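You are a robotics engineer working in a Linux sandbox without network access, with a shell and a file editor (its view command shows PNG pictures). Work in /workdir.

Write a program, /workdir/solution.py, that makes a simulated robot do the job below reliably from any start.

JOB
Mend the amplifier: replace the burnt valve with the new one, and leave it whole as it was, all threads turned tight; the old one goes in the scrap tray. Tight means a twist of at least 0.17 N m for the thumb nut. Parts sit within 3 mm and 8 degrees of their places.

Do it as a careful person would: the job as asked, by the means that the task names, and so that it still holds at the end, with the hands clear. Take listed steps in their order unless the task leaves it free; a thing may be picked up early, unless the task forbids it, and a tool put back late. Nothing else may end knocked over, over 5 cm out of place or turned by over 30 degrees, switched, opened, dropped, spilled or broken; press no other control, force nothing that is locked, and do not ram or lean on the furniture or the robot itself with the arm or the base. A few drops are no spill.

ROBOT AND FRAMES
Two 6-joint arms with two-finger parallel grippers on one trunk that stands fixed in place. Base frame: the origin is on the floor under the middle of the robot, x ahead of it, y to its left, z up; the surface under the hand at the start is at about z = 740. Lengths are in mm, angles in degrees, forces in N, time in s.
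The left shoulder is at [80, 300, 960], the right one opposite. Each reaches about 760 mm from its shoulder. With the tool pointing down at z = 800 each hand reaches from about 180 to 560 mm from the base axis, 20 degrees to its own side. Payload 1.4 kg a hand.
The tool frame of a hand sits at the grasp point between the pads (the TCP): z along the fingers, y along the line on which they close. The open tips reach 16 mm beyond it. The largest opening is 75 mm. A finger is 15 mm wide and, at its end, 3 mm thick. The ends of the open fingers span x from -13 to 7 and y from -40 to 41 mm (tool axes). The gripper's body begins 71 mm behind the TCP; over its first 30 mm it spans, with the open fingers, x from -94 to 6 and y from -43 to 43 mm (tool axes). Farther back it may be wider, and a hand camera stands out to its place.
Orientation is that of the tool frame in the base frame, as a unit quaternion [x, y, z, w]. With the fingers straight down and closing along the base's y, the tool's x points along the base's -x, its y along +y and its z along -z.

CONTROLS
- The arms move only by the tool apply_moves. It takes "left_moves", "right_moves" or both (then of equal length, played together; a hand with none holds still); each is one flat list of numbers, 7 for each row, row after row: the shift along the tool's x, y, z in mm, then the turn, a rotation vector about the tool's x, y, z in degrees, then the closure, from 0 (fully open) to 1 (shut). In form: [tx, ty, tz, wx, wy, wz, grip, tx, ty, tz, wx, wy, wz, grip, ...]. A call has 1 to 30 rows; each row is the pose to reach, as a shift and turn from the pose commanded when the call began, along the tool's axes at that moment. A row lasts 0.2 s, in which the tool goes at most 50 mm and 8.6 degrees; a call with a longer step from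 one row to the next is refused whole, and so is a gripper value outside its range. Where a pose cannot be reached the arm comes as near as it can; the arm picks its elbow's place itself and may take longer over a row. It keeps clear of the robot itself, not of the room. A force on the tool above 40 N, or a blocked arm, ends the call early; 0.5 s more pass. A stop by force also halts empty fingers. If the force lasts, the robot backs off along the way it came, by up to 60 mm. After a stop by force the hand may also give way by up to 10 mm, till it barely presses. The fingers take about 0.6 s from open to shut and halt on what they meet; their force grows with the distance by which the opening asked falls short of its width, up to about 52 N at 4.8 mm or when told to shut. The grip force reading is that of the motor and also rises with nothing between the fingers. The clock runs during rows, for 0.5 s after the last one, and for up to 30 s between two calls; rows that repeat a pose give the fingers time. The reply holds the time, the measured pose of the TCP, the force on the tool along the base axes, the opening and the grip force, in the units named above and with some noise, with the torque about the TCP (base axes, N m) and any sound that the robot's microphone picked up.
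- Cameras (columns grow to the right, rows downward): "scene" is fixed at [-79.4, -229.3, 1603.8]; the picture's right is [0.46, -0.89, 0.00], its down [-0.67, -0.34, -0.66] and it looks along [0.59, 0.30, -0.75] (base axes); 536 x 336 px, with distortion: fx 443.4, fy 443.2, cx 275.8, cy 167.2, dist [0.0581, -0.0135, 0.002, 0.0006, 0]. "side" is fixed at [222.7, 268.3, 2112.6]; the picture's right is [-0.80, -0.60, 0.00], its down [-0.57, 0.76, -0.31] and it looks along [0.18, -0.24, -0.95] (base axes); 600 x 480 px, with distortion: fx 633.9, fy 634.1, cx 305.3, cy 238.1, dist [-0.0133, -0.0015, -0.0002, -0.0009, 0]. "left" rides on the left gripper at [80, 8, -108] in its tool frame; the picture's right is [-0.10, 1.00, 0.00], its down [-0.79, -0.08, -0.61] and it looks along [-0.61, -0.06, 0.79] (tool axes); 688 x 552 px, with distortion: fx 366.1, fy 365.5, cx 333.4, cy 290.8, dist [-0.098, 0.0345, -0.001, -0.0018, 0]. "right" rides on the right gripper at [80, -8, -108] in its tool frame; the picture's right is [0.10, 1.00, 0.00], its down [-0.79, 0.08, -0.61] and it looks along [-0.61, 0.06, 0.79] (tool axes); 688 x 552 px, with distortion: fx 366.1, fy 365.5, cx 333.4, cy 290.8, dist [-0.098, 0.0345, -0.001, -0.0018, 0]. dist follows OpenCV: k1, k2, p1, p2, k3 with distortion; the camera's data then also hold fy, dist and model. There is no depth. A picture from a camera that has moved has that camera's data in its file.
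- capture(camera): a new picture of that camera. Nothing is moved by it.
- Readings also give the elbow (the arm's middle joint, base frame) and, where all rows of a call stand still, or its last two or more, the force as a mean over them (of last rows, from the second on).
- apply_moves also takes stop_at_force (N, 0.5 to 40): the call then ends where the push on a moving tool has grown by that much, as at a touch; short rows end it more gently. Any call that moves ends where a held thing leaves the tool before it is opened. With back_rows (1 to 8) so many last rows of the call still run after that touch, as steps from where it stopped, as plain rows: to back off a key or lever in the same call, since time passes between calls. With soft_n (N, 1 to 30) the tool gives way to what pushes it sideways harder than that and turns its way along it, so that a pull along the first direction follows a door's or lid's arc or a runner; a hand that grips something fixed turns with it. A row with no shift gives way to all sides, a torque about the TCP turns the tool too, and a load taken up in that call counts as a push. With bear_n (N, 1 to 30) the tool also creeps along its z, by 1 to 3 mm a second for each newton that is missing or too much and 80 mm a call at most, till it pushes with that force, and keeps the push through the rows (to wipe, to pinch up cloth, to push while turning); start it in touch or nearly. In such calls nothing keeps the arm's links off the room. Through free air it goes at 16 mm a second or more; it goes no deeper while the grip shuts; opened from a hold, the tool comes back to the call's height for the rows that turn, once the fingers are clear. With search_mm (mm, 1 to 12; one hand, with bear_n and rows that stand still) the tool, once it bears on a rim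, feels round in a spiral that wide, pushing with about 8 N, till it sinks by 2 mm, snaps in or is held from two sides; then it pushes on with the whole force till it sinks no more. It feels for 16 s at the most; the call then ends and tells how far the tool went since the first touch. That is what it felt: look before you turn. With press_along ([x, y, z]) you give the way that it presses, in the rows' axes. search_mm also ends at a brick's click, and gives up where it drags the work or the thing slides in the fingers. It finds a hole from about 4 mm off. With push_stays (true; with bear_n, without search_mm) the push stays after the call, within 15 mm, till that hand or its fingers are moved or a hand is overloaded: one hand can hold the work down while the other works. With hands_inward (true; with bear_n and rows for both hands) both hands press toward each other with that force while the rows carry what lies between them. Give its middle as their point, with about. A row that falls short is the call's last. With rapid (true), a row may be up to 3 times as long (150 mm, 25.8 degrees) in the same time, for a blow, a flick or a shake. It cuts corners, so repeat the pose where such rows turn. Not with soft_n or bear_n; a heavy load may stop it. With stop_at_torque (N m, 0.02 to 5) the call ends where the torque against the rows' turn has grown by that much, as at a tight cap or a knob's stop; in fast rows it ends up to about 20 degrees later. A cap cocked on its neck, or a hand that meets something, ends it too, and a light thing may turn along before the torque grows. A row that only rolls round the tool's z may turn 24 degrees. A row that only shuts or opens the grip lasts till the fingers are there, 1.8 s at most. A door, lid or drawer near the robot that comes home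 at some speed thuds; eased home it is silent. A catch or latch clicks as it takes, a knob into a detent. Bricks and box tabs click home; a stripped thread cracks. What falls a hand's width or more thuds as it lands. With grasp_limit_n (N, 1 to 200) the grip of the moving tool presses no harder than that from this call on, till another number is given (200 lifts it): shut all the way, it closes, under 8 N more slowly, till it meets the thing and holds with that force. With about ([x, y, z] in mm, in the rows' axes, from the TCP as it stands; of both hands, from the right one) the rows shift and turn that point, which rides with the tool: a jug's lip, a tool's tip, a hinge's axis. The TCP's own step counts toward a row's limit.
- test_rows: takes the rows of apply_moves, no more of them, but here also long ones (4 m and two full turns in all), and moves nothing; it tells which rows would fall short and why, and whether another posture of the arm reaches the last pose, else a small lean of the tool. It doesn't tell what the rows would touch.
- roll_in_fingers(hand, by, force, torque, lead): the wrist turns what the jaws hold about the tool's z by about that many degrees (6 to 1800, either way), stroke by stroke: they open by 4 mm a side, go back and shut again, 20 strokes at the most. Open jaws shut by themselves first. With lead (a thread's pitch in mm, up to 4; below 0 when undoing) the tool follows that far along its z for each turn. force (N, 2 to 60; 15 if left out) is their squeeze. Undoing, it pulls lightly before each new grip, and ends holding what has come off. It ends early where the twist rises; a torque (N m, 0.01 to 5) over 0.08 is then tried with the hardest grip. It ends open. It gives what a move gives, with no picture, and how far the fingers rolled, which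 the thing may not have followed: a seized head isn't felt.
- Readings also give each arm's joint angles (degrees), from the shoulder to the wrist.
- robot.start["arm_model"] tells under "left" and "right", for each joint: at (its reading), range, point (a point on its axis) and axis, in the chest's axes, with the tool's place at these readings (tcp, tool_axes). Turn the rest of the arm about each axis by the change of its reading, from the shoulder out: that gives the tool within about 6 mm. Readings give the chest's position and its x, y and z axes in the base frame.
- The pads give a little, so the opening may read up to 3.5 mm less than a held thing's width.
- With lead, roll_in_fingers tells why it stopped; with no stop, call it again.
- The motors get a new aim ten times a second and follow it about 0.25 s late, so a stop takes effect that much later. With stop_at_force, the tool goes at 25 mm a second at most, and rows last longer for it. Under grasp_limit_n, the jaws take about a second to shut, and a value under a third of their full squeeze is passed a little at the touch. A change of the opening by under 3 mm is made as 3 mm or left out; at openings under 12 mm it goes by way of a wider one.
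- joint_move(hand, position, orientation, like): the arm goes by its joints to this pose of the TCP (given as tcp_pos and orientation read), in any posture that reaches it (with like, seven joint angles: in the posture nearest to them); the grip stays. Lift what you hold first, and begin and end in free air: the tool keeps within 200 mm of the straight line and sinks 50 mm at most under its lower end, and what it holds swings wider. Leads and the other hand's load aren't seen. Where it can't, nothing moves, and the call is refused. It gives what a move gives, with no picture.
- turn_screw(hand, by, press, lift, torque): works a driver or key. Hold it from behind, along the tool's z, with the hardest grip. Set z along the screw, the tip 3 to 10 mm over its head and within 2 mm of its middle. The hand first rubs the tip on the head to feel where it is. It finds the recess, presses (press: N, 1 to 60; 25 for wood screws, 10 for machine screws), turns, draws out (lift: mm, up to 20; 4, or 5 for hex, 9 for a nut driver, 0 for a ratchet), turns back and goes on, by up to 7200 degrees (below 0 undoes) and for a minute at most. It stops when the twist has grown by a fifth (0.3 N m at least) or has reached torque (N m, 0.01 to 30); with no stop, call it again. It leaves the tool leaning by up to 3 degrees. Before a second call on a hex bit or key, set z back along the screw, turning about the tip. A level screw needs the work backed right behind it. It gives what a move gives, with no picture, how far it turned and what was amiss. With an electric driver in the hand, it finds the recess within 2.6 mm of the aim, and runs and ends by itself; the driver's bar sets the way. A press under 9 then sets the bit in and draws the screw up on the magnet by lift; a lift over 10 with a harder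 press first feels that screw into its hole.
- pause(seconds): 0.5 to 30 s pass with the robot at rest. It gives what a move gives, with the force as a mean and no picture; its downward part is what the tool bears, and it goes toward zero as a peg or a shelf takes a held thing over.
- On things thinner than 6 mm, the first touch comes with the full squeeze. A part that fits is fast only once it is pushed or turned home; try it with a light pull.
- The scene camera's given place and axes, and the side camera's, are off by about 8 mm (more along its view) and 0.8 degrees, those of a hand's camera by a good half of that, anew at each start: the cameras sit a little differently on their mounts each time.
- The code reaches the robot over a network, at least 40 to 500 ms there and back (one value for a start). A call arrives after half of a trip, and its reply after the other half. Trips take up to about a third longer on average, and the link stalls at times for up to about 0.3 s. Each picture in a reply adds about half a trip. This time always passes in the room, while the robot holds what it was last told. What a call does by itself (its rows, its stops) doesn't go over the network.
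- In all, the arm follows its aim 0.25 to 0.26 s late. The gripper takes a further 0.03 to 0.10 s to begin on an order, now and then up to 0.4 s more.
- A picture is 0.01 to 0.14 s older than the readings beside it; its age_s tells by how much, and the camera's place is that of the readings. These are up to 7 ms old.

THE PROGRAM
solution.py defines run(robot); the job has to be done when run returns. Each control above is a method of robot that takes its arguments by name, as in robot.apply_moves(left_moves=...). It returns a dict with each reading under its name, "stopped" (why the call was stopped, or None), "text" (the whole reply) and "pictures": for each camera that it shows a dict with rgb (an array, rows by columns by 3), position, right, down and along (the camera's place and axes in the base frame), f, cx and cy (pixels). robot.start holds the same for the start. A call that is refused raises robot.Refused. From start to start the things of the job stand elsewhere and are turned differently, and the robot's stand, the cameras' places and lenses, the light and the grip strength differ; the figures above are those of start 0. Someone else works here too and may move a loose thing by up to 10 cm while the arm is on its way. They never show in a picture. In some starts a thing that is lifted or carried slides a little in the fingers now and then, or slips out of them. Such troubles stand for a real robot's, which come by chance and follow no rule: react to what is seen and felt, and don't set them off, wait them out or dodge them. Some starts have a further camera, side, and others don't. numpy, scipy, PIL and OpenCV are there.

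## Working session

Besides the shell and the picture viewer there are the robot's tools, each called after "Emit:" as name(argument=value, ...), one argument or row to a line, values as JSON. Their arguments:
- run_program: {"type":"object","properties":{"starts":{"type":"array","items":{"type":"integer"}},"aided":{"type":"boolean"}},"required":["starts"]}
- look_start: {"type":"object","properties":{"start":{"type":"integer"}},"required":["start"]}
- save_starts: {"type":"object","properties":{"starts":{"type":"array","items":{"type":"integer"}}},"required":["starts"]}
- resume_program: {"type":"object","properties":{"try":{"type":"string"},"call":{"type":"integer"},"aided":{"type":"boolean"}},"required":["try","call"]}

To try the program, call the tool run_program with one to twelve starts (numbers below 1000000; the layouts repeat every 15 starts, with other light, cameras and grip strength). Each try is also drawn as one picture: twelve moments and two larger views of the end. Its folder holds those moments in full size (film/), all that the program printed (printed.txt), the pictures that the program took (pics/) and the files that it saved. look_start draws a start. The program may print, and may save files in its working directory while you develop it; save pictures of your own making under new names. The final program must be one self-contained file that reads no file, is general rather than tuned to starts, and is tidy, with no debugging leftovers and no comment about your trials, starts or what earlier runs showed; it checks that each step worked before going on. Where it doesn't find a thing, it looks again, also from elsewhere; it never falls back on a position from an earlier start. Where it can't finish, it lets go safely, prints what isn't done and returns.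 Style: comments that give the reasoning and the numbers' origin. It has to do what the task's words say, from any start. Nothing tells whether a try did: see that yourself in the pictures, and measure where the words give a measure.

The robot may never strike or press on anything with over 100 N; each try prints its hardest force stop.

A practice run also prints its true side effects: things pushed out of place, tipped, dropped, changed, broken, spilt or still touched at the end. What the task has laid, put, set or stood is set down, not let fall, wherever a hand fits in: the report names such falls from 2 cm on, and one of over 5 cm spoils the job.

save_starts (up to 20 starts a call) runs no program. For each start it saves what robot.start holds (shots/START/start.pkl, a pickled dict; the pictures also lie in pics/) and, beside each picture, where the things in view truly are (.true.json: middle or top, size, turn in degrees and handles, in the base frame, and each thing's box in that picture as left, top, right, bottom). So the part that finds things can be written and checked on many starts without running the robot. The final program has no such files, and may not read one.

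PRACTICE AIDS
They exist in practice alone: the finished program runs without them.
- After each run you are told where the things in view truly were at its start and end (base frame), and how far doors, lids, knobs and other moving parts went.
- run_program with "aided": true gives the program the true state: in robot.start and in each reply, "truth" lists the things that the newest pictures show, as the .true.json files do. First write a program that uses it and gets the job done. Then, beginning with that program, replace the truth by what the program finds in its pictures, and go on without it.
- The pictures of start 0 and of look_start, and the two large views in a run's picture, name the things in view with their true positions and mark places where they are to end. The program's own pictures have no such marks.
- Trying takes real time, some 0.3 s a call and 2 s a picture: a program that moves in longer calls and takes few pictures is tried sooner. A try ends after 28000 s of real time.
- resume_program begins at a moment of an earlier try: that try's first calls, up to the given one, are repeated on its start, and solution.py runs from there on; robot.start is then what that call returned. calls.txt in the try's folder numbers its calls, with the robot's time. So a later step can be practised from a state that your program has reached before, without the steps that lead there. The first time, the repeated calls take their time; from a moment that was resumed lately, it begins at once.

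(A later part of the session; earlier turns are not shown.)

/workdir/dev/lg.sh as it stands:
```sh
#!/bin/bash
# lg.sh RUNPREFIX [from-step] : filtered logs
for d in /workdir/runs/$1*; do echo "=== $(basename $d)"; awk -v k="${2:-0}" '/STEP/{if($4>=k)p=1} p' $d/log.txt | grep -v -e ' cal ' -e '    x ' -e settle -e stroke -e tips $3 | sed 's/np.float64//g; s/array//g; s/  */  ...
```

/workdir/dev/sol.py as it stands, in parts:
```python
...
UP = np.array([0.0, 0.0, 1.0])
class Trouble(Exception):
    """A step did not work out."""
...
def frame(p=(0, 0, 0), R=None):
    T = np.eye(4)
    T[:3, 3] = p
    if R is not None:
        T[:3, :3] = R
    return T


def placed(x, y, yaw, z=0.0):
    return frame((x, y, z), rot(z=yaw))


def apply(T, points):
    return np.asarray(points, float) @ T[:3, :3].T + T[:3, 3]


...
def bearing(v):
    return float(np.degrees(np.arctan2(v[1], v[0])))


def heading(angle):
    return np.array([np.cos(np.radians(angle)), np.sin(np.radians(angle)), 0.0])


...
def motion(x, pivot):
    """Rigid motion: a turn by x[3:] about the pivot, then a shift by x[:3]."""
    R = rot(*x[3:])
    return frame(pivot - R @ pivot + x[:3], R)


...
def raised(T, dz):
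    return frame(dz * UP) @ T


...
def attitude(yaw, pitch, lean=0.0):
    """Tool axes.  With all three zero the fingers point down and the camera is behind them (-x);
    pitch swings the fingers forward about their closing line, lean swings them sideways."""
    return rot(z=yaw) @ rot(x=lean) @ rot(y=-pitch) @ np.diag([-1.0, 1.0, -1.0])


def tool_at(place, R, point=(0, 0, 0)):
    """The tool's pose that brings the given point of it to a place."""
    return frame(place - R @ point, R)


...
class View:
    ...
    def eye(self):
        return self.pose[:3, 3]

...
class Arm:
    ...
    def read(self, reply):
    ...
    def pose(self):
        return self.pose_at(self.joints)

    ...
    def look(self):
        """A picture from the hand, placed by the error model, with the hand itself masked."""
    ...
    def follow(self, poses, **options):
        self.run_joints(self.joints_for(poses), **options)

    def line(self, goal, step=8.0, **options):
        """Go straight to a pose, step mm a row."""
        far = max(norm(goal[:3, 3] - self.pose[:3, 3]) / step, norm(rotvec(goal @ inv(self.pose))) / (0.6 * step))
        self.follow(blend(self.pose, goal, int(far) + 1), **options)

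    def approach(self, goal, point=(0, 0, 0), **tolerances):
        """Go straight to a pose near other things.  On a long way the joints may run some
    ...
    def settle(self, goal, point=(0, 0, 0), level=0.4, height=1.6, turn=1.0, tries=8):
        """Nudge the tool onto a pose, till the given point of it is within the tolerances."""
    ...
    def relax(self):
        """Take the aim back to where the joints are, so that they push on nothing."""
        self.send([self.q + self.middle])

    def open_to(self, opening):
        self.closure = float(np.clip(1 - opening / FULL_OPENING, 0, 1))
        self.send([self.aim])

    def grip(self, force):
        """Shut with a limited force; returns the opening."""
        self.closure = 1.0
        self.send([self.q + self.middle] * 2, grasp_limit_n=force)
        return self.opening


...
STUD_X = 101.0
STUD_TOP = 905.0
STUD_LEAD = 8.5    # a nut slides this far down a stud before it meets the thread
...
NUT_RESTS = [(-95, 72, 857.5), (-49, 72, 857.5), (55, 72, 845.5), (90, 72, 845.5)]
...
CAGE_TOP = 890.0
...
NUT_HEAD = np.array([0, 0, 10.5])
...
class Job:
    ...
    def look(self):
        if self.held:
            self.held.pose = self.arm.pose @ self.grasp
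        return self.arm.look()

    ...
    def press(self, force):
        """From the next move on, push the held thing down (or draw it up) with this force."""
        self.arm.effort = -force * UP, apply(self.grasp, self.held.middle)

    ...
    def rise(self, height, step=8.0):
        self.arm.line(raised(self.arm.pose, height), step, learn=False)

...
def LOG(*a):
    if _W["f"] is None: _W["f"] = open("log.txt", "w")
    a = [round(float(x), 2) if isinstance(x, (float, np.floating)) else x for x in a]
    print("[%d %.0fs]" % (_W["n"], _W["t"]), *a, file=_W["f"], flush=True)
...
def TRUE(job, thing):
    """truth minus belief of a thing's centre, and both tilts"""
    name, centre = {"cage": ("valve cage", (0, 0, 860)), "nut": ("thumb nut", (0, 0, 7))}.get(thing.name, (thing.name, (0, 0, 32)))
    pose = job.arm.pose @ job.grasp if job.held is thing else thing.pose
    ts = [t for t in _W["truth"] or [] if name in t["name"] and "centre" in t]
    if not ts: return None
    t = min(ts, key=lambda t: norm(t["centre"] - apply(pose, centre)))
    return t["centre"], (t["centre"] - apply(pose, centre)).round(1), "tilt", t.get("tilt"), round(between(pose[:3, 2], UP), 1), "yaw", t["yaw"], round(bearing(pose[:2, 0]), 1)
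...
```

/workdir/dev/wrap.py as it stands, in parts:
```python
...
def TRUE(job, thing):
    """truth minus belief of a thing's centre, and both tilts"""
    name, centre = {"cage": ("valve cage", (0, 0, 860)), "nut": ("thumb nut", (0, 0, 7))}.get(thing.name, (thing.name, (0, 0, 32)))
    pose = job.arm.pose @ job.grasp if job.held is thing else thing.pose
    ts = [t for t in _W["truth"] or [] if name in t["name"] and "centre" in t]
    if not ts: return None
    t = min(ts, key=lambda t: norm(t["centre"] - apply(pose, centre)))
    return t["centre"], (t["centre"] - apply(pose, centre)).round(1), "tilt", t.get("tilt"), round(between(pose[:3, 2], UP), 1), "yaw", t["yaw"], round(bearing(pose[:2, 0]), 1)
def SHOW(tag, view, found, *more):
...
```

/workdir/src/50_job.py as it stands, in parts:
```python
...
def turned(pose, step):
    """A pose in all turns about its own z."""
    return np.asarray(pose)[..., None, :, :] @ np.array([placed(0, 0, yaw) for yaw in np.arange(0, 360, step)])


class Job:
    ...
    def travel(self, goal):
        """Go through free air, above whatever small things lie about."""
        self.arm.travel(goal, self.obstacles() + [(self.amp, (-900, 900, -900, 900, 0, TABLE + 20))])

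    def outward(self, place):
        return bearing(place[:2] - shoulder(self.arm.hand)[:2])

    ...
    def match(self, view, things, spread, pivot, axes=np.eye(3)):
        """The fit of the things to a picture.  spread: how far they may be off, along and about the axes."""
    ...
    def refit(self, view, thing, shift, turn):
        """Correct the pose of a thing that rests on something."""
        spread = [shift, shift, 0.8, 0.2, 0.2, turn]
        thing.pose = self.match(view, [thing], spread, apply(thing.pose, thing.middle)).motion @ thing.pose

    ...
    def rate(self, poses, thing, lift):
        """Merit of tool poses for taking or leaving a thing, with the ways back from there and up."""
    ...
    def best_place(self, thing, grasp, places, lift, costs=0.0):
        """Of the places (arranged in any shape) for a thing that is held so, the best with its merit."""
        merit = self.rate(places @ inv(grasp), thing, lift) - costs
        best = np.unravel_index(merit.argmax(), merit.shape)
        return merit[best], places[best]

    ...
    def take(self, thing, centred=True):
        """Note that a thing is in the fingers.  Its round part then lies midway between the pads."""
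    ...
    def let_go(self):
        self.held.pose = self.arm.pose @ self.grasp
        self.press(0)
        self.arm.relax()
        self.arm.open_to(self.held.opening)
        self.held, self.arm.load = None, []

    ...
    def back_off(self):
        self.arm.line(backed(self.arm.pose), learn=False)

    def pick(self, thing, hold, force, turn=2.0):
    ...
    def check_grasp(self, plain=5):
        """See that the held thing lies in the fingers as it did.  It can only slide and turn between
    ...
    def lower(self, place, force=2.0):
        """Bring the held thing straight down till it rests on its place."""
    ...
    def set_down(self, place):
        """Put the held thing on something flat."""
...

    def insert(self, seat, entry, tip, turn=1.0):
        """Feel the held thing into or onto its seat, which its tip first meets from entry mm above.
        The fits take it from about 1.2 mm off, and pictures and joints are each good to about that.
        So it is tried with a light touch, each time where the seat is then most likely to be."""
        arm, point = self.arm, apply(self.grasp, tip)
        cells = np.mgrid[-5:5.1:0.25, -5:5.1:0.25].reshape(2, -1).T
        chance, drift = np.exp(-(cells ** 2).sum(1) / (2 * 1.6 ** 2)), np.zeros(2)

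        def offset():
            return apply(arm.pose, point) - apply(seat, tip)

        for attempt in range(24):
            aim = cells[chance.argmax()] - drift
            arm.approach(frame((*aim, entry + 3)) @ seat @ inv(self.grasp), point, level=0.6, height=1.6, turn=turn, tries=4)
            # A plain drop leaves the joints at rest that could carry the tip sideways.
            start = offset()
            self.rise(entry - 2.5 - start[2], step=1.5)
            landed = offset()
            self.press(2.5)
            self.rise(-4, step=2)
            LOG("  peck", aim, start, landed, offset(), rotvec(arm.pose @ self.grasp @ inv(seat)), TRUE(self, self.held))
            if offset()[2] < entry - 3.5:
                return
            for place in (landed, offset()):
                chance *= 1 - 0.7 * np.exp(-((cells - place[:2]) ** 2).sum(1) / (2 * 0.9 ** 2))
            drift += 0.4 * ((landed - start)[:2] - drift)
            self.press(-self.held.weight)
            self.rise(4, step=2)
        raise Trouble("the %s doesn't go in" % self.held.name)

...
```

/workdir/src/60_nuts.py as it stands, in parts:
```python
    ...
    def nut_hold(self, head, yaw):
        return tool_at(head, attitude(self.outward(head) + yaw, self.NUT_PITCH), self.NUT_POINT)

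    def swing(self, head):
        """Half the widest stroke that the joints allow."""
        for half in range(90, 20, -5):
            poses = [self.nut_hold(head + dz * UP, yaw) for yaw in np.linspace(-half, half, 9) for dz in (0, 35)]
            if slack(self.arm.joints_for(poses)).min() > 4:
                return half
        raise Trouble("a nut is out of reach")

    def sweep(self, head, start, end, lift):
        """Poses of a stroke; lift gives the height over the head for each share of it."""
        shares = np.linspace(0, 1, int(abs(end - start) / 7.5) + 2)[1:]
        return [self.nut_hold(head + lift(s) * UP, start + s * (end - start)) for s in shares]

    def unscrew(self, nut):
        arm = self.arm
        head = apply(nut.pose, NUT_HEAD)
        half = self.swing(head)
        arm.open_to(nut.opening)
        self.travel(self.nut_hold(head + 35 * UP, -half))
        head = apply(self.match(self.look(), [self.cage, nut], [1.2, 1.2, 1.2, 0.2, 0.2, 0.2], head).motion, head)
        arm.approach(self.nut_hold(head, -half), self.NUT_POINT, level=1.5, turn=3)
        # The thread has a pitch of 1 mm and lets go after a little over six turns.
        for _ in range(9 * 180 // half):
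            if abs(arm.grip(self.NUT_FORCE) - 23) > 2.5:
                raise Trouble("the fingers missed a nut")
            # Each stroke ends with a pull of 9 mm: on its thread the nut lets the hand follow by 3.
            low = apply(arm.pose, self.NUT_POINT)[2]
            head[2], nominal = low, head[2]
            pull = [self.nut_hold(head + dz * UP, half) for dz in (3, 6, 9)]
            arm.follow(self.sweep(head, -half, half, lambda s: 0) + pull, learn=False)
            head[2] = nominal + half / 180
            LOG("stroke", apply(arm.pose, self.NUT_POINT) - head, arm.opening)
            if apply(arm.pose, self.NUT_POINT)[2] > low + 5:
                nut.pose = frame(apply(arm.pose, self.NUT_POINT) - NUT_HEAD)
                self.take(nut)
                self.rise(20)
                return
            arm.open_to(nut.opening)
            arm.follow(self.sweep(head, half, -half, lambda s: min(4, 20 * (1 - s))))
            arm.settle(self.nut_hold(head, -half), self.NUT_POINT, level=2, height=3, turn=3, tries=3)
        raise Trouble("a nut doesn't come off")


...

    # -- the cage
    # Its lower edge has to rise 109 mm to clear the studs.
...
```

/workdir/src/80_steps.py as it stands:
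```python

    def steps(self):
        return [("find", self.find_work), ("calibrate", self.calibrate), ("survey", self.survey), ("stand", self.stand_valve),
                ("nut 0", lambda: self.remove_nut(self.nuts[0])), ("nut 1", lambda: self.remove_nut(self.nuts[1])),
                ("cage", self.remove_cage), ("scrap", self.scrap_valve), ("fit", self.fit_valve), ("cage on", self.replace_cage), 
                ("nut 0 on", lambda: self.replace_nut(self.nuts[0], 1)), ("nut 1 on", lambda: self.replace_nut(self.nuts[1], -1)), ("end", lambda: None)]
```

```bash
cd /workdir; W=200 dev/lg.sh 027 9 | tail -70
```

```text
=== 027_start3
[597 0s] STEP 10 nut 0 on call 597 real 0.05
[605 1398s] tight 18 22 hand 22.4 base 0.06 twist 0.13 lag6 [-0.74 0.87] 23.1 14.7 -131.0
[606 1400s] tight 18 20 hand 20.4 base 0.06 twist 0.12 lag6 [-0.8 0.94] 22.9 14.3 -131.0
[607 1402s] tight 18 18 hand 18.1 base 0.06 twist 0.1 lag6 [-0.97 0.73] 22.8 14.4 -131.0
[608 1404s] tight 18 16 hand 16.4 base 0.06 twist 0.12 lag6 [-1.22 1.01] 22.6 14.5 -131.0
[609 1405s] tight 18 14 hand 14.2 base 0.06 twist 0.06 lag6 [-1.03 0.75] 22.6 14.5 -131.0
[610 1407s] tight 18 10 hand 11.1 base 0.06 twist 0.26 lag6 [-1.22 1.62] 22.5 14.8 -131.0
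[611 1408s] tight 18 6 hand 7.4 base 0.06 twist 0.28 lag6 [-1.24 1.86] 22.6 15.9 -131.0
[612 1410s] tight 18 0 hand 1.4 base 0.06 twist 0.27 lag6 [-1.06 1.72] 22.9 17.3 -132.0
[613 1411s] tight 18 -15 hand -14.1 base 0.06 twist 0.14 lag6 [-1.06 1.32] 22.9 17.2 -132.0
[614 1414s] tight 18 -30 hand -28.6 base 0.06 twist 0.3 lag6 [-0.95 1.93] 22.3 15.0 -132.0
[620 1425s] tight 25 22 hand 22.8 base 0.07 twist 0.15 lag6 [-0.65 1.17] 22.9 23.5 -132.0
[621 1426s] tight 25 20 hand 21.1 base 0.07 twist 0.21 lag6 [-0.93 1.52] 22.9 23.3 -133.0
[622 1428s] tight 25 18 hand 19.0 base 0.07 twist 0.17 lag6 [-1.18 1.52] 22.8 22.8 -133.0
[623 1429s] tight 25 16 hand 16.4 base 0.07 twist 0.17 lag6 [-1.27 1.01] 22.6 22.2 -133.0
[624 1430s] tight 25 14 hand 14.9 base 0.07 twist 0.21 lag6 [-1.56 1.46] 22.6 22.4 -133.0
[625 1432s] tight 25 10 hand 11.2 base 0.07 twist 0.21 lag6 [-1.22 1.59] 22.3 24.1 -134.0
[626 1434s] tight 25 6 hand 7.7 base 0.07 twist 0.3 lag6 [-1.45 2.21] 22.3 24.5 -137.0
[627 1435s] tight 25 0 hand 2.3 base 0.07 twist 0.41 lag6 [-1.36 2.62] 22.2 24.3 -138.0
[628 1437s] tight 25 -15 hand -13.4 base 0.07 twist 0.3 lag6 [-1.24 2.03] 22.9 27.7 -139.0
[629 1438s] tight 25 -30 hand -29.1 base 0.07 twist 0.25 lag6 [-0.84 1.35] 22.3 23.9 -139.0
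[634 1447s] tight 35 22 hand 23.6 base 0.07 twist 0.33 lag6 [-1.15 1.98] 22.9 29.5 -139.0
[635 1448s] tight 35 20 hand 21.7 base 0.07 twist 0.26 lag6 [-1.33 2.13] 22.9 30.2 -139.0
[636 1450s] tight 35 18 hand 19.3 base 0.07 twist 0.23 lag6 [-1.28 1.81] 22.9 30.5 -140.0
[637 1451s] tight 35 16 hand 17.3 base 0.07 twist 0.27 lag6 [-1.16 1.78] 22.9 29.7 -141.0
[638 1452s] tight 35 14 hand 15.2 base 0.07 twist 0.26 lag6 [-1.34 1.76] 22.9 29.9 -142.0
[639 1454s] tight 35 10 hand 11.0 base 0.07 twist 0.2 lag6 [-0.95 1.38] 22.8 29.1 -142.0
[640 1455s] tight 35 6 hand 6.6 base 0.07 twist 0.15 lag6 [-1.24 1.13] 22.5 27.9 -142.0
[641 1457s] tight 35 0 hand 1.9 base 0.07 twist 0.36 lag6 [-1.26 2.2 ] 22.2 26.1 -142.0
[642 1459s] tight 35 -15 hand -13.0 base 0.07 twist 0.37 lag6 [-0.86 2.33] 22.8 29.8 -143.0
[643 1460s] tight 35 -30 hand -29.1 base 0.07 twist 0.13 lag6 [-0.78 1.31] 22.5 28.0 -143.0
[649 1471s] tight 55 22 hand 23.3 base 0.04 twist 0.32 lag6 [-1.36 1.87] 22.8 50.1 -143.0
[650 1472s] tight 55 20 hand 22.6 base 0.04 twist 0.5 lag6 [-1.5 3.06] 22.8 50.2 -143.0
[651 1474s] tight 55 18 hand 20.3 base 0.04 twist 0.44 lag6 [-1.3 2.81] 22.8 49.9 -144.0
[652 1475s] tight 55 16 hand 18.4 base 0.04 twist 0.43 lag6 [-1.24 2.83] 22.8 49.9 -144.0
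[653 1476s] tight 55 14 hand 16.6 base 0.04 twist 0.47 lag6 [-1.43 3.08] 22.8 49.8 -145.0
[654 1478s] tight 55 10 hand 12.6 base 0.04 twist 0.35 lag6 [-1.02 2.8 ] 22.6 49.6 -145.0
[655 1479s] tight 55 6 hand 7.8 base 0.04 twist 0.28 lag6 [-1.34 2.22] 22.6 50.3 -145.0
[656 1480s] tight 55 0 hand 1.0 base 0.04 twist 0.2 lag6 [-1.1 1.49] 22.1 50.3 -145.0
[657 1482s] tight 55 -15 hand -10.6 base 0.04 twist 0.71 lag6 [-1.53 4.6 ] 22.1 50.0 -150.0
[658 1484s] tight 55 -30 hand -27.1 base 0.04 twist 0.5 lag6 [-1.06 3.14] 22.8 49.7 -153.0
[664 1494s] tight 55 22 hand 23.9 base 0.06 twist 0.34 lag6 [-1.21 2.35] 22.1 50.1 -153.0
[665 1495s] tight 55 20 hand 23.4 base 0.06 twist 0.55 lag6 [-1.61 3.86] 22.1 49.8 -153.0
[666 1497s] tight 55 18 hand 21.7 base 0.06 twist 0.67 lag6 [-1.67 4.15] 22.1 50.3 -154.0
[667 1498s] tight 55 16 hand 20.1 base 0.06 twist 0.71 lag6 [-1.48 4.29] 22.2 49.5 -155.0
[668 1500s] tight 55 14 hand 18.4 base 0.06 twist 0.73 lag6 [-1.75 4.58] 22.2 50.2 -155.0
[669 1501s] tight 55 10 hand 13.9 base 0.06 twist 0.67 lag6 [-1.82 4.3 ] 22.5 50.3 -156.0
[670 1502s] tight 55 6 hand 9.3 base 0.06 twist 0.52 lag6 [-1.45 3.63] 22.6 49.6 -156.0
[671 1504s] tight 55 0 hand 3.0 base 0.06 twist 0.41 lag6 [-1.27 3.22] 22.8 50.3 -157.0
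[672 1506s] tight 55 -15 hand -13.1 base 0.06 twist 0.32 lag6 [-0.85 2.2 ] 21.9 49.5 -157.0
[673 1508s] tight 55 -30 hand -26.7 base 0.06 twist 0.56 lag6 [-1.18 3.66] 22.6 50.0 -157.0
[673 1508s] real time 56.38
```

```bash
cd /workdir; cat > dev/exp.py <<'E'

def _ins(self, seat, entry, tip, turn=1.0):
    arm, point = self.arm, apply(self.grasp, tip)
    seat = frame((0.6, -1.0, 0)) @ seat
    def offset(): return apply(arm.pose, point) - apply(seat, tip)
    for method in "BCA":
      for k, a in enumerate((0, 100, 200, 290, 45)):
        aim = (1.8 + 0.3 * k) * heading(a)[:2]
        arm.approach(frame((*aim, entry + 3)) @ seat @ inv(self.grasp), point, level=0.8, height=1.6, tries=2)
        start = offset(); self.rise(entry - 2.5 - start[2], step=1.5); landed = offset(); t0 = arm.reply["time"]
        if method == "A":
            down = (arm.reading[:3, :3].T @ -UP).tolist()
            r = self.robot.apply_moves(**{arm.hand + "_moves": [0, 0, 0, 0, 0, 0, 1.0] * 3}, bear_n=3, search_mm=4, press_along=down)
            arm.read(r); arm.aim, arm.sent = arm.q.copy(), None
        else:
            self.press(2.5); self.rise(-3, step=2)
            here = arm.pose; c = apply(here, point)
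            for radius in (1.0, 1.8, 2.6, 3.4):
                if offset()[2] < entry - 3.5: break
                s = np.linspace(0, 1, 15)[1:]
                poses = [frame(radius * heading(360 * u) - 1 * UP) @ motion(np.r_[0, 0, 0, 0, 0, (method == "C") * 12 * np.sin(4 * np.pi * u)], c) @ here for u in s]
                arm.follow(poses, learn=False)
                LOG("    ring", radius, offset())
        LOG("  try", method, aim, start, landed, offset(), "dt", arm.reply["time"] - t0, arm.opening, TRUE(self, self.held)[:5])
        self.press(-self.held.weight); arm.line(frame((*offset()[:2], entry + 5)) @ seat @ inv(self.grasp), step=3, learn=False)
    self.look()
    raise Trouble("done")
Job.insert = _ins
E
EXP=1 python build.py 026_start3 c400 11
```

```text
resume 026_start3 call 400
```

Emit:
resume_program(
  try="026_start3",
  call=400,
  aided=true,
)

```text
start 3: the program ran to its end; ended at 1293 s after 130 calls; force stops 0; side effects: amp nut1 is still touched; picture: runs/028_start3/film.png
truly, at the start (base frame, mm): valve cage middle [471.0, 130.0, 860.0], turned -90.0 degrees; preamp valve middle [471.0, 190.0, 821.0], turned -90.0 degrees; new valve middle [363.0, 336.0, 755.0], turned -65.0 degrees; rectifier valve middle [471.0, 70.0, 826.0], turned -90.0 degrees; thumb nut middle [471.0, 231.0, 897.0], turned -90.0 degrees; thumb nut middle [471.0, 29.0, 897.0], turned -90.0 degrees; burnt valve middle [471.0, 130.0, 831.0], turned -90.0 degrees; amp scrap top [587.0, 348.0, 744.0], turned -104.0 degrees; black bobbin middle [477.0, -364.0, 746.0], turned -90.0 degrees; cream bobbin middle [477.0, -246.0, 746.0], turned -90.0 degrees; amplifier volume knob middle [426.0, 120.0, 775.0], turned to -135.0 degrees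 (shut -135.0, open 135.0); amplifier chassis middle [503.0, 130.0, 822.0], turned -90.0 degrees; scrap tray middle [587.0, 348.0, 753.0], turned -104.0 degrees; brass base plate middle [490.0, -108.0, 760.0], turned -90.0 degrees; amplifier tone knob middle [426.0, 72.0, 775.0], turned to -135.0 degrees (shut -135.0, open 135.0); red bar magnet middle [559.0, -108.0, 752.0], turned -90.0 degrees
truly, at the end (base frame, mm): valve cage middle [470.0, 130.0, 860.0], turned -90.0 degrees; preamp valve middle [471.0, 190.0, 821.0], turned -90.0 degrees; new valve middle [471.0, 130.0, 831.0], turned -90.0 degrees; rectifier valve middle [471.0, 70.0, 826.0], turned -90.0 degrees; thumb nut middle [543.0, 179.0, 865.0], turned -80.0 degrees; thumb nut middle [471.0, 29.0, 903.0], turned -106.0 degrees; burnt valve middle [601.0, 341.0, 759.0], turned -96.0 degrees; amp scrap top [587.0, 348.0, 744.0], turned -104.0 degrees; amplifier tone knob middle [426.0, 72.0, 775.0], turned to -135.0 degrees (shut -135.0, open 135.0); amplifier volume knob middle [426.0, 120.0, 775.0], turned to -135.0 degrees (shut -135.0, open 135.0); amplifier chassis middle [503.0, 130.0, 822.0], turned -90.0 degrees; brass base plate middle [490.0, -108.0, 760.0], turned -90.0 degrees; red bar magnet middle [559.0, -108.0, 752.0], turned -90.0 degrees; blue bar magnet middle [601.0, -108.0, 752.0], turned -90.0 degrees; cream bobbin middle [477.0, -246.0, 746.0], turned -90.0 degrees; black bobbin middle [477.0, -364.0, 746.0], turned -90.0 degrees
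truly, parts that move: amplifier volume knob turns from -135 (shut) to 135 (open) degrees: -135 at the start, -135 to -135 on the way, -135 at the end; amplifier tone knob turns from -135 (shut) to 135 (open) degrees: -135 at the start, -135 to -135 on the way, -135 at the end
done
```

```bash
cd /workdir; W=260 dev/lg.sh 028 9 | tail -70
```

```text
=== 028_start3
[400 0s] STEP 10 nut 0 on call 400 real 0.03
[403 939s] match nut (0.51, 41, ([-0.94, 0.26, 0.49, -0.22, -0.51, -0.02]), 0.7)
[403 939s] truth ([470.0, 28.0, 924.0], ([ 8.9, 9.4, -1.7]), 'tilt', 1, 0.2, 'yaw', -106.0, -65.4)
[403 939s] match cage (0.4, 143, ([-1.15, -0.29, 0.39, -0.11, 0.01, 0.01]), 1.7)
[410 953s] ring 1.0 [ 1.94 -0.89 6.92]
[411 957s] ring 1.8 [ 2.07 -0.59 6.99]
[412 961s] ring 2.6 [ 2.01 -0.76 7.13]
[413 965s] ring 3.4 [ 1.62 -1.1 7.38]
[413 965s] try B [1.8 0. ] [ 1.7 -0.74 8.29] [ 2.09 -0.99 7.19] [ 1.62 -1.1 7.38] dt 17.5 22.3 ([473.0, 28.0, 912.0], ([10.2, 9.8, -0.7]), 'tilt', 1, 0.4)
[420 979s] ring 1.0 [-0.25 2.23 7.06]
[421 983s] ring 1.8 [-0.46 2.1 6.02]
[422 987s] ring 2.6 [-0.03 2. 7.29]
[423 991s] ring 3.4 [-0.29 1.86 7.54]
[423 991s] try B [-0.36 2.07] [-0.06 2.06 9.84] [0. 2.06 7.44] [-0.29 1.86 7.54] dt 17.5 22.3 ([471.0, 31.0, 912.0], ([10.1, 9.9, -0.9]), 'tilt', 1, 0.6)
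[430 1004s] ring 1.0 [-3.02 -0.91 7.17]
[431 1008s] ring 1.8 [-3.48 -1.36 7.24]
[432 1012s] ring 2.6 [-2.87 -1.27 7.34]
[433 1016s] ring 3.4 [-3.1 -1.72 7.44]
[433 1016s] try B [-2.26 -0.82] [-3.11 -0.94 8.08] [-2.92 -1.07 7.14] [-3.1 -1.72 7.44] dt 17.7 22.3 ([468.0, 27.0, 912.0], ([ 9.8, 9.3, -0.8]), 'tilt', 1, 1.2)
[440 1031s] ring 1.0 [-1.63 -1.26 7.13]
[441 1035s] ring 1.8 [-1.81 -1.44 7.12]
[442 1039s] ring 2.6 [-1.72 -1.39 7.42]
[443 1043s] ring 3.4 [-2.11 -2.35 7.51]
[443 1043s] try B [ 0.92 -2.54] [-0.59 -1.9 12.58] [-1.28 -1.46 8.3 ] [-2.11 -2.35 7.51] dt 17.5 22.3 ([469.0, 26.0, 912.0], ([ 9.8, 9.1, -0.9]), 'tilt', 1, 1.2)
[450 1057s] ring 1.0 [1.89 2.01 6.05]
[451 1061s] ring 1.8 [1.99 1.94 7.18]
[452 1064s] ring 2.6 [1.23 2.23 7.46]
[453 1068s] ring 3.4 [0.86 1.95 7.76]
[453 1068s] try B [2.12 2.12] [1.77 2.09 9.88] [2.04 1.91 7.86] [0.86 1.95 7.76] dt 17.5 22.3 ([472.0, 31.0, 912.0], ([ 9.9, 9.8, -1.1]), 'tilt', 1, 0.8)
[460 1084s] ring 1.0 [0.81 0.99 0.14]
[460 1084s] try C [1.8 0. ] [ 2.3 -0.22 11.09] [ 2.2 -0.15 7.18] [0.81 0.99 0.14] dt 6.7 22.3 ([471.0, 29.0, 903.0], ([ 9. , 8.7, -2.5]), 'tilt', 0, 0.6)
[467 1096s] try C [-0.36 2.07] [ 0.83 1.26 -0.7 ] [ 0.83 1.26 -0.7 ] [ 0.62 1.4 -2.51] dt 1.5 22.3 ([471.0, 29.0, 903.0], ([9.2, 8.3, 0.2]), 'tilt', 0, 0.5)
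[474 1110s] try C [-2.26 -0.82] [0.56 0.61 0.08] [ 0.51 0.64 -0.2 ] [ 0.61 0.72 -1.34] dt 1.6 22.3 ([471.0, 29.0, 903.0], ([ 9.2, 9. , -1. ]), 'tilt', 0, 0.5)
[481 1122s] try C [ 0.92 -2.54] [0.45 0.88 0.08] [ 0.23 1.03 -0.21] [ 0.26 1.01 -1.46] dt 1.5 22.3 ([471.0, 29.0, 903.0], ([ 9.4, 8.8, -0.9]), 'tilt', 0, 1.5)
[488 1135s] try C [2.12 2.12] [ 0.57 0.85 -1. ] [ 0.47 0.92 -0.4 ] [ 0.42 0.95 -1.08] dt 1.5 22.3 ([471.0, 29.0, 903.0], ([ 9.3, 8.8, -1.3]), 'tilt', 0, 0.9)
[495 1165s] TEXT apply_moves ['the left tool went since the first touch: [0.1, -0.1, -0.3]']
[495 1165s] try A [1.8 0. ] [ 0.59 0.79 -0.17] [ 0.56 0.8 -0.21] [ 1.15 0.65 -2.58] dt 18.2 22.3 ([471.0, 29.0, 903.0], ([8.7, 9.1, 0.2]), 'tilt', 0, 0.6)
[503 1196s] TEXT apply_moves ['the left tool went since the first touch: [0.2, -0.1, -0.2]']
[503 1196s] try A [-0.36 2.07] [ 0.32 0.52 -0.37] [ 0.18 0.62 -0.56] [ 0.75 0.22 -2.91] dt 18.3 22.3 ([471.0, 29.0, 903.0], ([9. , 9.5, 0.6]), 'tilt', 0, 0.8)
[511 1227s] TEXT apply_moves ['the left tool went since the first touch: [0.1, -0.1, -0.3]']
[511 1227s] try A [-2.26 -0.82] [ 0.4 0.15 -0.97] [ 0.19 0.29 -0.89] [ 0.59 -0.64 -4.05] dt 18.3 22.3 ([471.0, 29.0, 903.0], ([ 9.2, 10.3, 1.7]), 'tilt', 0, 0.5)
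[519 1258s] TEXT apply_moves ['the left tool went since the first touch: [0.1, -0.1, -0.3]']
[519 1258s] try A [ 0.92 -2.54] [ 0.09 -0.35 -1.03] [-0.2 -0.15 -0.71] [ 0.46 -0.61 -4.52] dt 18.3 22.3 ([471.0, 29.0, 903.0], ([ 9.3, 10.3, 2.2]), 'tilt', 0, 1.1)
[527 1289s] TEXT apply_moves ['the left tool went since the first touch: [0.2, -0.1, -0.3]']
[527 1289s] try A [2.12 2.12] [ 0.88 0.94 -0.55] [ 0.86 0.91 -1.23] [ 0.85 0.2 -3.87] dt 18.2 22.3 ([471.0, 29.0, 903.0], ([8.8, 9.6, 1.5]), 'tilt', 0, 1.7)
[530 1292s] TROUBLE done ['<lambda>', 'replace_nut', 'start_nut', '_ins']
[530 1292s] real time 157.65
```

```bash
cd /workdir; cat > dev/exp.py <<'E'

def _ins(self, seat, entry, tip, turn=1.0):
    arm, point = self.arm, apply(self.grasp, tip)
    seat = frame((0.9, 0, 0)) @ seat
    def offset(): return apply(arm.pose, point) - apply(seat, tip)
    for method in "CDA":
      for k, a in enumerate((0, 100, 200, 290, 45)):
        aim = (1.8 + 0.3 * k) * heading(a)[:2]
        arm.approach(frame((*aim, entry + 3)) @ seat @ inv(self.grasp), point, level=0.8, height=1.6, tries=2)
        start = offset(); self.rise(entry - 2.5 - start[2], step=1.5); landed = offset(); t0 = arm.reply["time"]
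        if method == "A":
            down = (arm.reading[:3, :3].T @ -UP).tolist()
            r = self.robot.apply_moves(**{arm.hand + "_moves": [0, 0, 0, 0, 0, 0, 1.0] * 3}, bear_n=3, search_mm=4, press_along=down)
            arm.read(r); arm.aim, arm.sent = arm.q.copy(), None
        else:
            self.press(2 if method == "C" else 0.8); self.rise(-3, step=2)
            here = arm.pose; c = apply(here, point)
            for radius in (0, 1.5, 3, 4.5):
                if offset()[2] < entry - 3.5: break
                s = np.linspace(0, 1, 25)[1:]
                poses = [frame(radius * heading(360 * u) - 1 * UP) @ motion(np.r_[0, 0, 0, 0, 0, 12 * np.sin(6 * np.pi * u)], c) @ here for u in s]
                arm.follow(poses, learn=False)
                LOG("    ring", radius, offset())
        LOG("  try", method, aim, start, landed, offset(), "dt", arm.reply["time"] - t0, arm.opening, TRUE(self, self.held)[:5])
        self.press(-self.held.weight)
        if offset()[2] < 4:
            here = arm.pose; c = apply(here, point)
            arm.follow([motion(np.r_[0, 0, u / 6, 0, 0, u], c) @ here for u in range(6, 73, 6)], learn=False)
            self.rise(10)
        arm.line(frame((*offset()[:2], entry + 5)) @ seat @ inv(self.grasp), step=3, learn=False)
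    self.look()
    raise Trouble("done")
Job.insert = _ins
E
EXP=1 python build.py 026_start3 c400 11
```

```text
resume 026_start3 call 400
```

Emit:
resume_program(
  try="026_start3",
  call=400,
  aided=true,
)

```text
start 3: the program ran to its end; ended at 1532 s after 187 calls; force stops 0; side effects: amp nut1 is still touched; picture: runs/029_start3/film.png
truly, at the start (base frame, mm): valve cage middle [471.0, 130.0, 860.0], turned -90.0 degrees; preamp valve middle [471.0, 190.0, 821.0], turned -90.0 degrees; new valve middle [363.0, 336.0, 755.0], turned -65.0 degrees; rectifier valve middle [471.0, 70.0, 826.0], turned -90.0 degrees; thumb nut middle [471.0, 231.0, 897.0], turned -90.0 degrees; thumb nut middle [471.0, 29.0, 897.0], turned -90.0 degrees; burnt valve middle [471.0, 130.0, 831.0], turned -90.0 degrees; amp scrap top [587.0, 348.0, 744.0], turned -104.0 degrees; black bobbin middle [477.0, -364.0, 746.0], turned -90.0 degrees; cream bobbin middle [477.0, -246.0, 746.0], turned -90.0 degrees; amplifier volume knob middle [426.0, 120.0, 775.0], turned to -135.0 degrees (shut -135.0, open 135.0); amplifier chassis middle [503.0, 130.0, 822.0], turned -90.0 degrees; scrap tray middle [587.0, 348.0, 753.0], turned -104.0 degrees; brass base plate middle [490.0, -108.0, 760.0], turned -90.0 degrees; amplifier tone knob middle [426.0, 72.0, 775.0], turned to -135.0 degrees (shut -135.0, open 135.0); red bar magnet middle [559.0, -108.0, 752.0], turned -90.0 degrees
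truly, at the end (base frame, mm): valve cage middle [470.0, 130.0, 860.0], turned -90.0 degrees; preamp valve middle [471.0, 190.0, 821.0], turned -90.0 degrees; new valve middle [471.0, 130.0, 831.0], turned -90.0 degrees; rectifier valve middle [471.0, 70.0, 826.0], turned -90.0 degrees; thumb nut middle [543.0, 179.0, 865.0], turned -80.0 degrees; thumb nut middle [456.0, 47.0, 914.0], turned 126.0 degrees; burnt valve middle [601.0, 341.0, 759.0], turned -96.0 degrees; amp scrap top [587.0, 348.0, 744.0], turned -104.0 degrees; amplifier tone knob middle [426.0, 72.0, 775.0], turned to -135.0 degrees (shut -135.0, open 135.0); amplifier volume knob middle [426.0, 120.0, 775.0], turned to -135.0 degrees (shut -135.0, open 135.0); amplifier chassis middle [503.0, 130.0, 822.0], turned -90.0 degrees; brass base plate middle [490.0, -108.0, 760.0], turned -90.0 degrees; red bar magnet middle [559.0, -108.0, 752.0], turned -90.0 degrees; cream bobbin middle [477.0, -246.0, 746.0], turned -90.0 degrees; black bobbin middle [477.0, -364.0, 746.0], turned -90.0 degrees; blue bar magnet middle [601.0, -108.0, 752.0], turned -90.0 degrees
truly, parts that move: amplifier volume knob turns from -135 (shut) to 135 (open) degrees: -135 at the start, -135 to -135 on the way, -135 at the end; amplifier tone knob turns from -135 (shut) to 135 (open) degrees: -135 at the start, -135 to -135 on the way, -135 at the end
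done
```

```bash
cd /workdir; W=260 dev/lg.sh 029 9 | tail -70
```

```text
=== 029_start3
[400 0s] STEP 10 nut 0 on call 400 real 0.03
[403 939s] match nut (0.5, 40, ([-0.99, 0.3 , 0.57, -0.17, -0.41, -0.02]), 0.7)
[403 939s] truth ([470.0, 28.0, 924.0], ([ 8.9, 9.4, -1.7]), 'tilt', 1, 0.2, 'yaw', -106.0, -65.4)
[403 939s] match cage (0.4, 145, ([-1.18, -0.28, 0.46, -0.09, 0.01, 0.02]), 1.7)
[411 957s] ring 0 [-0.2 -0.34 -0.03]
[411 957s] try C [1.8 0. ] [-0.22 1.46 8.99] [-0.04 1.33 7.68] [-0.2 -0.34 -0.03] dt 9.6 22.3 ([471.0, 29.0, 903.0], ([ 9.7, 9.1, -2.4]), 'tilt', 0, 0.6)
[422 988s] ring 0 [-2.44 1.12 7.55]
[424 996s] ring 1.5 [-1.5 -0.05 8.79]
[426 1004s] ring 3 [ 1.05 -1.45 0.51]
[426 1004s] try C [-0.36 2.07] [-0.23 1.71 9.94] [-0.66 2. 7.73] [ 1.05 -1.45 0.51] dt 25.4 22.2 ([471.0, 29.0, 903.0], ([ 8.5, 10.1, -2.9]), 'tilt', 0, 0.5)
[437 1035s] ring 0 [-3.68 -1.31 8.47]
[439 1043s] ring 1.5 [-2.99 -2.64 8.07]
[441 1051s] ring 3 [-1.51 -3.37 9.04]
[443 1059s] ring 4.5 [-6.29 -3.81 3.56]
[443 1059s] try C [-2.26 -0.82] [-2.45 -0.74 8.43] [-2.4 -0.78 7.86] [-6.29 -3.81 3.56] dt 33.5 22.2 ([462.0, 26.0, 907.0], ([ 6.6, 9.4, -2. ]), 'tilt', 2, 2.4)
[455 1092s] ring 0 [ 0.05 -3.2 7.8 ]
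[457 1100s] ring 1.5 [ 0.21 -3.41 8.84]
[459 1108s] ring 3 [ 0.67 -3.99 0.14]
[459 1108s] try C [ 0.92 -2.54] [ 0.42 -2.43 11.68] [ 0.28 -2.27 8. ] [ 0.67 -3.99 0.14] dt 25.5 22.2 ([471.0, 29.0, 903.0], ([ 8.9, 12.8, -2.6]), 'tilt', 0, 0.6)
[471 1142s] ring 0 [0.36 3.12 8.56]
[473 1149s] ring 1.5 [-1.22 2.64 9.48]
[475 1157s] ring 3 [-0.33 1.35 8.37]
[477 1166s] ring 4.5 [1.81 1.95 8.58]
[477 1166s] try C [2.12 2.12] [ 2.27 2.37 11.63] [1.1 3.11 8.57] [1.81 1.95 8.58] dt 33.6 22.9 ([471.0, 32.0, 911.0], ([ 7.7, 9.7, -3. ]), 'tilt', 2, 0.8)
[485 1184s] ring 0 [-1.48 0.59 8.92]
[487 1192s] ring 1.5 [-0.29 0.07 8.69]
[489 1199s] ring 3 [ 0.35 -1.14 8.61]
[491 1208s] ring 4.5 [2.7 0.19 4.83]
[491 1208s] try D [1.8 0. ] [ 1.69 -0.21 13.13] [0.43 0.71 8.65] [2.7 0.19 4.83] dt 33.7 22.9 ([471.0, 30.0, 906.0], ([ 6.8, 9.5, -4.2]), 'tilt', 2, 0.9)
[499 1226s] ring 0 [-1.23 2.16 8.6 ]
[501 1234s] ring 1.5 [-2.25 1.31 9.64]
[503 1242s] ring 3 [ 0.07 -0.99 9.68]
[505 1250s] ring 4.5 [ 2.16 -1. 4.28]
[505 1250s] try D [-0.36 2.07] [-0.29 1.64 10.91] [-0.48 1.77 8.27] [ 2.16 -1. 4.28] dt 33.8 22.8 ([471.0, 30.0, 905.0], ([ 7.3, 10.6, -4.7]), 'tilt', 2, 1.3)
[513 1268s] ring 0 [-4.37 -0.08 8.67]
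[515 1276s] ring 1.5 [-2.66 -0.59 9.67]
[517 1284s] ring 3 [-0.83 -3.53 9.97]
[519 1292s] ring 4.5 [ 1.96 -1.12 5.28]
[519 1292s] try D [-2.26 -0.82] [-2.17 -0.59 9.48] [-2.1 -0.74 8.4 ] [ 1.96 -1.12 5.28] dt 34.0 22.8 ([470.0, 30.0, 906.0], ([ 6.6, 10.7, -4.7]), 'tilt', 1, 0.7)
[527 1310s] ring 0 [ 0.46 -2.17 9.21]
[529 1319s] ring 1.5 [ 0.97 -2.5 5.5 ]
[531 1327s] ring 3 [ 1.04 -3.31 2.89]
[531 1327s] try D [ 0.92 -2.54] [ 0.74 -2.36 10.83] [ 0.7 -2.33 8.87] [ 1.04 -3.31 2.89] dt 25.8 22.8 ([471.0, 29.0, 904.0], ([ 8.4, 12. , -4.3]), 'tilt', 1, 1.4)
[542 1358s] ring 0 [0.56 2.53 8.86]
[544 1366s] ring 1.5 [0.7 2.66 9.76]
[546 1374s] ring 3 [2.29 0.87 9.88]
[548 1383s] ring 4.5 [ 3.06 -0.17 4.23]
[548 1383s] try D [2.12 2.12] [1.85 2.35 9.98] [1.66 2.54 8.72] [ 3.06 -0.17 4.23] dt 34.0 22.8 ([471.0, 30.0, 906.0], ([ 6.4, 9.8, -3.6]), 'tilt', 1, 1.0)
[552 1398s] TEXT apply_moves ['the left tool went since the first touch: [1.0, -1.9, -8.8]', 'stopped in row 3 (left hand): it sank and bears again, or is held from two sides; the commanded pose is now the measured one']
[552 1398s] try A [1.8 0. ] [ 1.9 0.75 10.87] [1.42 1.08 8.45] [ 3.15 -1.26 -0.78] dt 9.4 22.6 ([471.0, 29.0, 903.0], ([ 6.7, 9.7, -1.6]), 'tilt', 0, 2.6)
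[562 1438s] TEXT apply_moves ['the left tool went since the first touch: [-1.5, 2.4, -0.4]']
[562 1438s] try A [-0.36 2.07] [-0.67 2.15 11.09] [-0.26 1.87 9.45] [-1.87 2.68 7.18] dt 17.4 22.9 ([468.0, 34.0, 911.0], ([ 8.7, 10.8, -1.6]), 'tilt', 2, 3.2)
[568 1463s] TEXT apply_moves ['the left tool went since the first touch: [-0.5, 0.7, -0.3]']
[568 1463s] try A [-2.26 -0.82] [-2.36 -1.27 11.18] [-1.06 -2.17 9.97] [-2.09 -2.81 6.94] dt 17.0 22.9 ([467.0, 28.0, 912.0], ([ 7.8, 10.1, -0.3]), 'tilt', 2, 3.3)
[574 1488s] TEXT apply_moves ['the left tool went since the first touch: [-3.2, 4.8, -0.3]']
[574 1488s] try A [ 0.92 -2.54] [ 0.65 -2.49 12.02] [ 1.33 -2.96 10.16] [-2.56 -0.69 6.93] dt 17.0 22.9 ([468.0, 31.0, 911.0], ([ 9.5, 11.1, -1.3]), 'tilt', 2, 3.6)
[581 1515s] TEXT apply_moves ['the left tool went since the first touch: [-12.9, 11.7, -15.2]', 'stopped in row 3 (left hand): it sank and bears again, or is held from two sides; the commanded pose is now the measured one']
[581 1515s] try A [2.12 2.12] [ 2.2 2.01 13.8 ] [ 1.77 2.3 10.21] [-10.88 13.21 -6.42] dt 16.6 22.9 ([459.0, 45.0, 897.0], ([ 8.7, 11.3, -2. ]), 'tilt', 1, 2.4)
[587 1532s] TROUBLE done ['<lambda>', 'replace_nut', 'start_nut', '_ins']
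[587 1532s] real time 264.42
```

```bash
cd /workdir
python - <<'E'
def sub(f,a,b):
    s=open(f).read();assert s.count(a)==1,(f,a,s.count(a));open(f,'w').write(s.replace(a,b))
s=open('src/60_nuts.py').read()
i=s.index('    def unscrew(self, nut):');j=s.index('    # -- the cage')
s=s[:i]+'''    def reach_nut(self, nut, end):
        """Bring the open fingers round a nut on its stud, at one end (1 or -1) of the strokes.
        Returns the nut's head and the yaw there."""
        head = apply(nut.pose, NUT_HEAD)
        yaw = end * self.swing(head)
        self.arm.open_to(nut.opening)
        self.travel(self.nut_hold(head + 35 * UP, yaw))
        head = apply(self.match(self.look(), [self.cage, nut], [1.2, 1.2, 1.2, 0.2, 0.2, 0.2], head).motion, head)
        self.arm.approach(self.nut_hold(head, yaw), self.NUT_POINT, level=1.5, turn=3)
        return head, yaw

    def grip_nut(self, nut, force):
        if abs(self.arm.grip(force) - nut.width) > 2.5:
            raise Trouble("the fingers missed a nut")

    def swing_back(self, nut, head, yaw):
        """Open and go back to the stroke's start, a little higher so that the tips don't drag."""
        self.arm.open_to(nut.opening)
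        self.arm.follow(self.sweep(head, -yaw, yaw, lambda s: min(4, 20 * (1 - s))))
        self.arm.settle(self.nut_hold(head, yaw), self.NUT_POINT, level=2, height=3, turn=3, tries=3)

    def comes_off(self, head, start, end):
        """A stroke that ends with a pull of 9 mm.  On its thread the nut lets the hand follow by 3."""
        arm = self.arm
        low = np.r_[head[:2], apply(arm.pose, self.NUT_POINT)[2]]
        pull = [self.nut_hold(low + dz * UP, end) for dz in (3, 6, 9)]
        arm.follow(self.sweep(low, start, end) + pull, learn=False)
        LOG("stroke", apply(arm.pose, self.NUT_POINT) - low, arm.opening)
        return apply(arm.pose, self.NUT_POINT)[2] > low[2] + 5

    def unscrew(self, nut):
        head, yaw = self.reach_nut(nut, -1)
        # The thread has a pitch of 1 mm and lets go after a little over six turns.
        for _ in range(9 * 180 // -yaw):
            self.grip_nut(nut, self.NUT_FORCE)
            if self.comes_off(head, yaw, -yaw):
                nut.pose = frame(apply(self.arm.pose, self.NUT_POINT) - NUT_HEAD)
                self.take(nut)
                return self.rise(20)
            head[2] -= yaw / 180
            nut.pose = raised(nut.pose, -yaw / 180)
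            self.swing_back(nut, head, yaw)
        raise Trouble("a nut doesn't come off")

    def remove_nut(self, nut):
        if not self.held:
            self.unscrew(nut)
            self.check_grasp()
        rests = [frame(p) for p in apply(self.amp, NUT_RESTS)
                 if all(norm(p - other.pose[:3, 3]) > 40 for other in self.nuts if other is not nut)]
        self.set_down(self.best_place(nut, self.grasp, turned(rests, 10), 30)[1])
        self.refit(self.look(), nut, 2, 0)
        LOG("  parked", TRUE(self, nut))

    def start_nut(self, nut, side):
        """Take a nut from where it waits, slip it over a stud and turn it onto the thread."""
        arm = self.arm
        if not self.held:
            holds = turned(np.eye(4), 10) @ tool_at(NUT_HEAD, attitude(0, self.NUT_PITCH), self.NUT_POINT)
            self.pick(nut, holds[self.rate(nut.pose @ holds, nut, 30).argmax()], 40, turn=0)
            self.rise(25)
        seat = self.amp @ frame((side * STUD_X, 0, STUD_TOP - STUD_LEAD))
        seat = seat @ placed(0, 0, self.outward(seat[:, 3]) + 180 - bearing((seat @ inv(self.grasp))[:2, 0]))
        self.travel(raised(seat, STUD_LEAD + 25) @ inv(self.grasp))
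        arm.line(raised(seat, STUD_LEAD + 14) @ inv(self.grasp), step=3)
        view = self.check_grasp(plain=0)
        seat = self.match(view, [self.cage, self.chassis], [1.2, 1.2, 1.2, 0.2, 0.2, 0.2], seat[:3, 3]).motion @ seat
        self.insert(seat, STUD_LEAD, (0, 0, 0), play=0.8)
        self.lower(seat)
        head, end = apply(arm.pose, self.NUT_POINT), -self.swing(apply(seat, NUT_HEAD))
        arm.follow(self.sweep(head, 0, end + 5), learn=False)
        self.press(-nut.weight)
        if self.comes_off(head, end + 5, end):
            raise Trouble("a nut doesn't take the thread")
        self.let_go()
        nut.pose = self.amp @ frame((side * STUD_X, 0, STUD_TOP - STUD_LEAD))
        self.back_off()

    def screw_down(self, nut):
        """Run a nut down and tighten it, till the twist is 0.28 N m above that of the free strokes.
        That is the 0.17 N m asked for and well over twice the scatter of the joints' friction.
        The fingers slip round the knurled head at about 0.01 N m for each newton of grip, which
        limits the twist; it swells and ebbs every 30 degrees, so it is read every 8."""
        arm = self.arm
        head, yaw = self.reach_nut(nut, 1)
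        free, force = [], 40
        for _ in range(10 * 180 // yaw):
            near = nut.pose[2, 3] < CAGE_TOP + 1.5 and len(free) >= 3
            self.grip_nut(nut, force if near else 20)
            marks = np.r_[yaw, np.arange(32 * near, -1, -8) - yaw]
            for start, end in zip(marks, marks[1:]):
                arm.follow(self.sweep(head, start, end), learn=False)
                if not near:
                    free.append(arm.twist)
                twist = arm.twist - np.median(free)
                LOG("  down", end, force, nut.pose[2, 3], apply(arm.pose, self.NUT_POINT) - head, arm.opening, twist, TRUE(self, nut)[::6])
                if near and twist >= 0.28:
                    arm.relax()
                    arm.open_to(nut.opening)
                    nut.pose[2, 3] = CAGE_TOP
                    self.back_off()
                    return print("a nut is tight at %.2f N m" % twist)
                force += 2 * (near and twist > 0.1)
            drop = min(yaw / 180, nut.pose[2, 3] - CAGE_TOP)
            head[2] -= drop
            nut.pose = raised(nut.pose, -drop)
            self.swing_back(nut, head, yaw)
        raise Trouble("a nut doesn't get tight")

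    def replace_nut(self, nut, side):
        self.start_nut(nut, side)
        self.screw_down(nut)

'''+s[j:]
s=s.replace("def sweep(self, head, start, end, lift):","def sweep(self, head, start, end, lift=lambda share: 0):")
open('src/60_nuts.py','w').write(s)
sub('src/50_job.py','def insert(self, seat, entry, tip, turn=1.0):','def insert(self, seat, entry, tip, play=1.2, turn=1.0):')
sub('src/50_job.py','(2 * 1.6 ** 2)), np.zeros(2)','(2 * 1.3 ** 2)), np.zeros(2)')
sub('src/50_job.py','(2 * 0.9 ** 2))','(2 * (0.72 * play) ** 2))')
sub('src/80_steps.py','("end", lambda: None)','("end", lambda: self.rise(60))')
E
sed -i 's/    return t\["centre"\], (t\["centre"\] - apply(pose, centre)).round(1)/    return t["centre"], (t["centre"] - apply(pose, centre)).round(1)/' dev/wrap.py
python build.py
```

```text
(no output)
```

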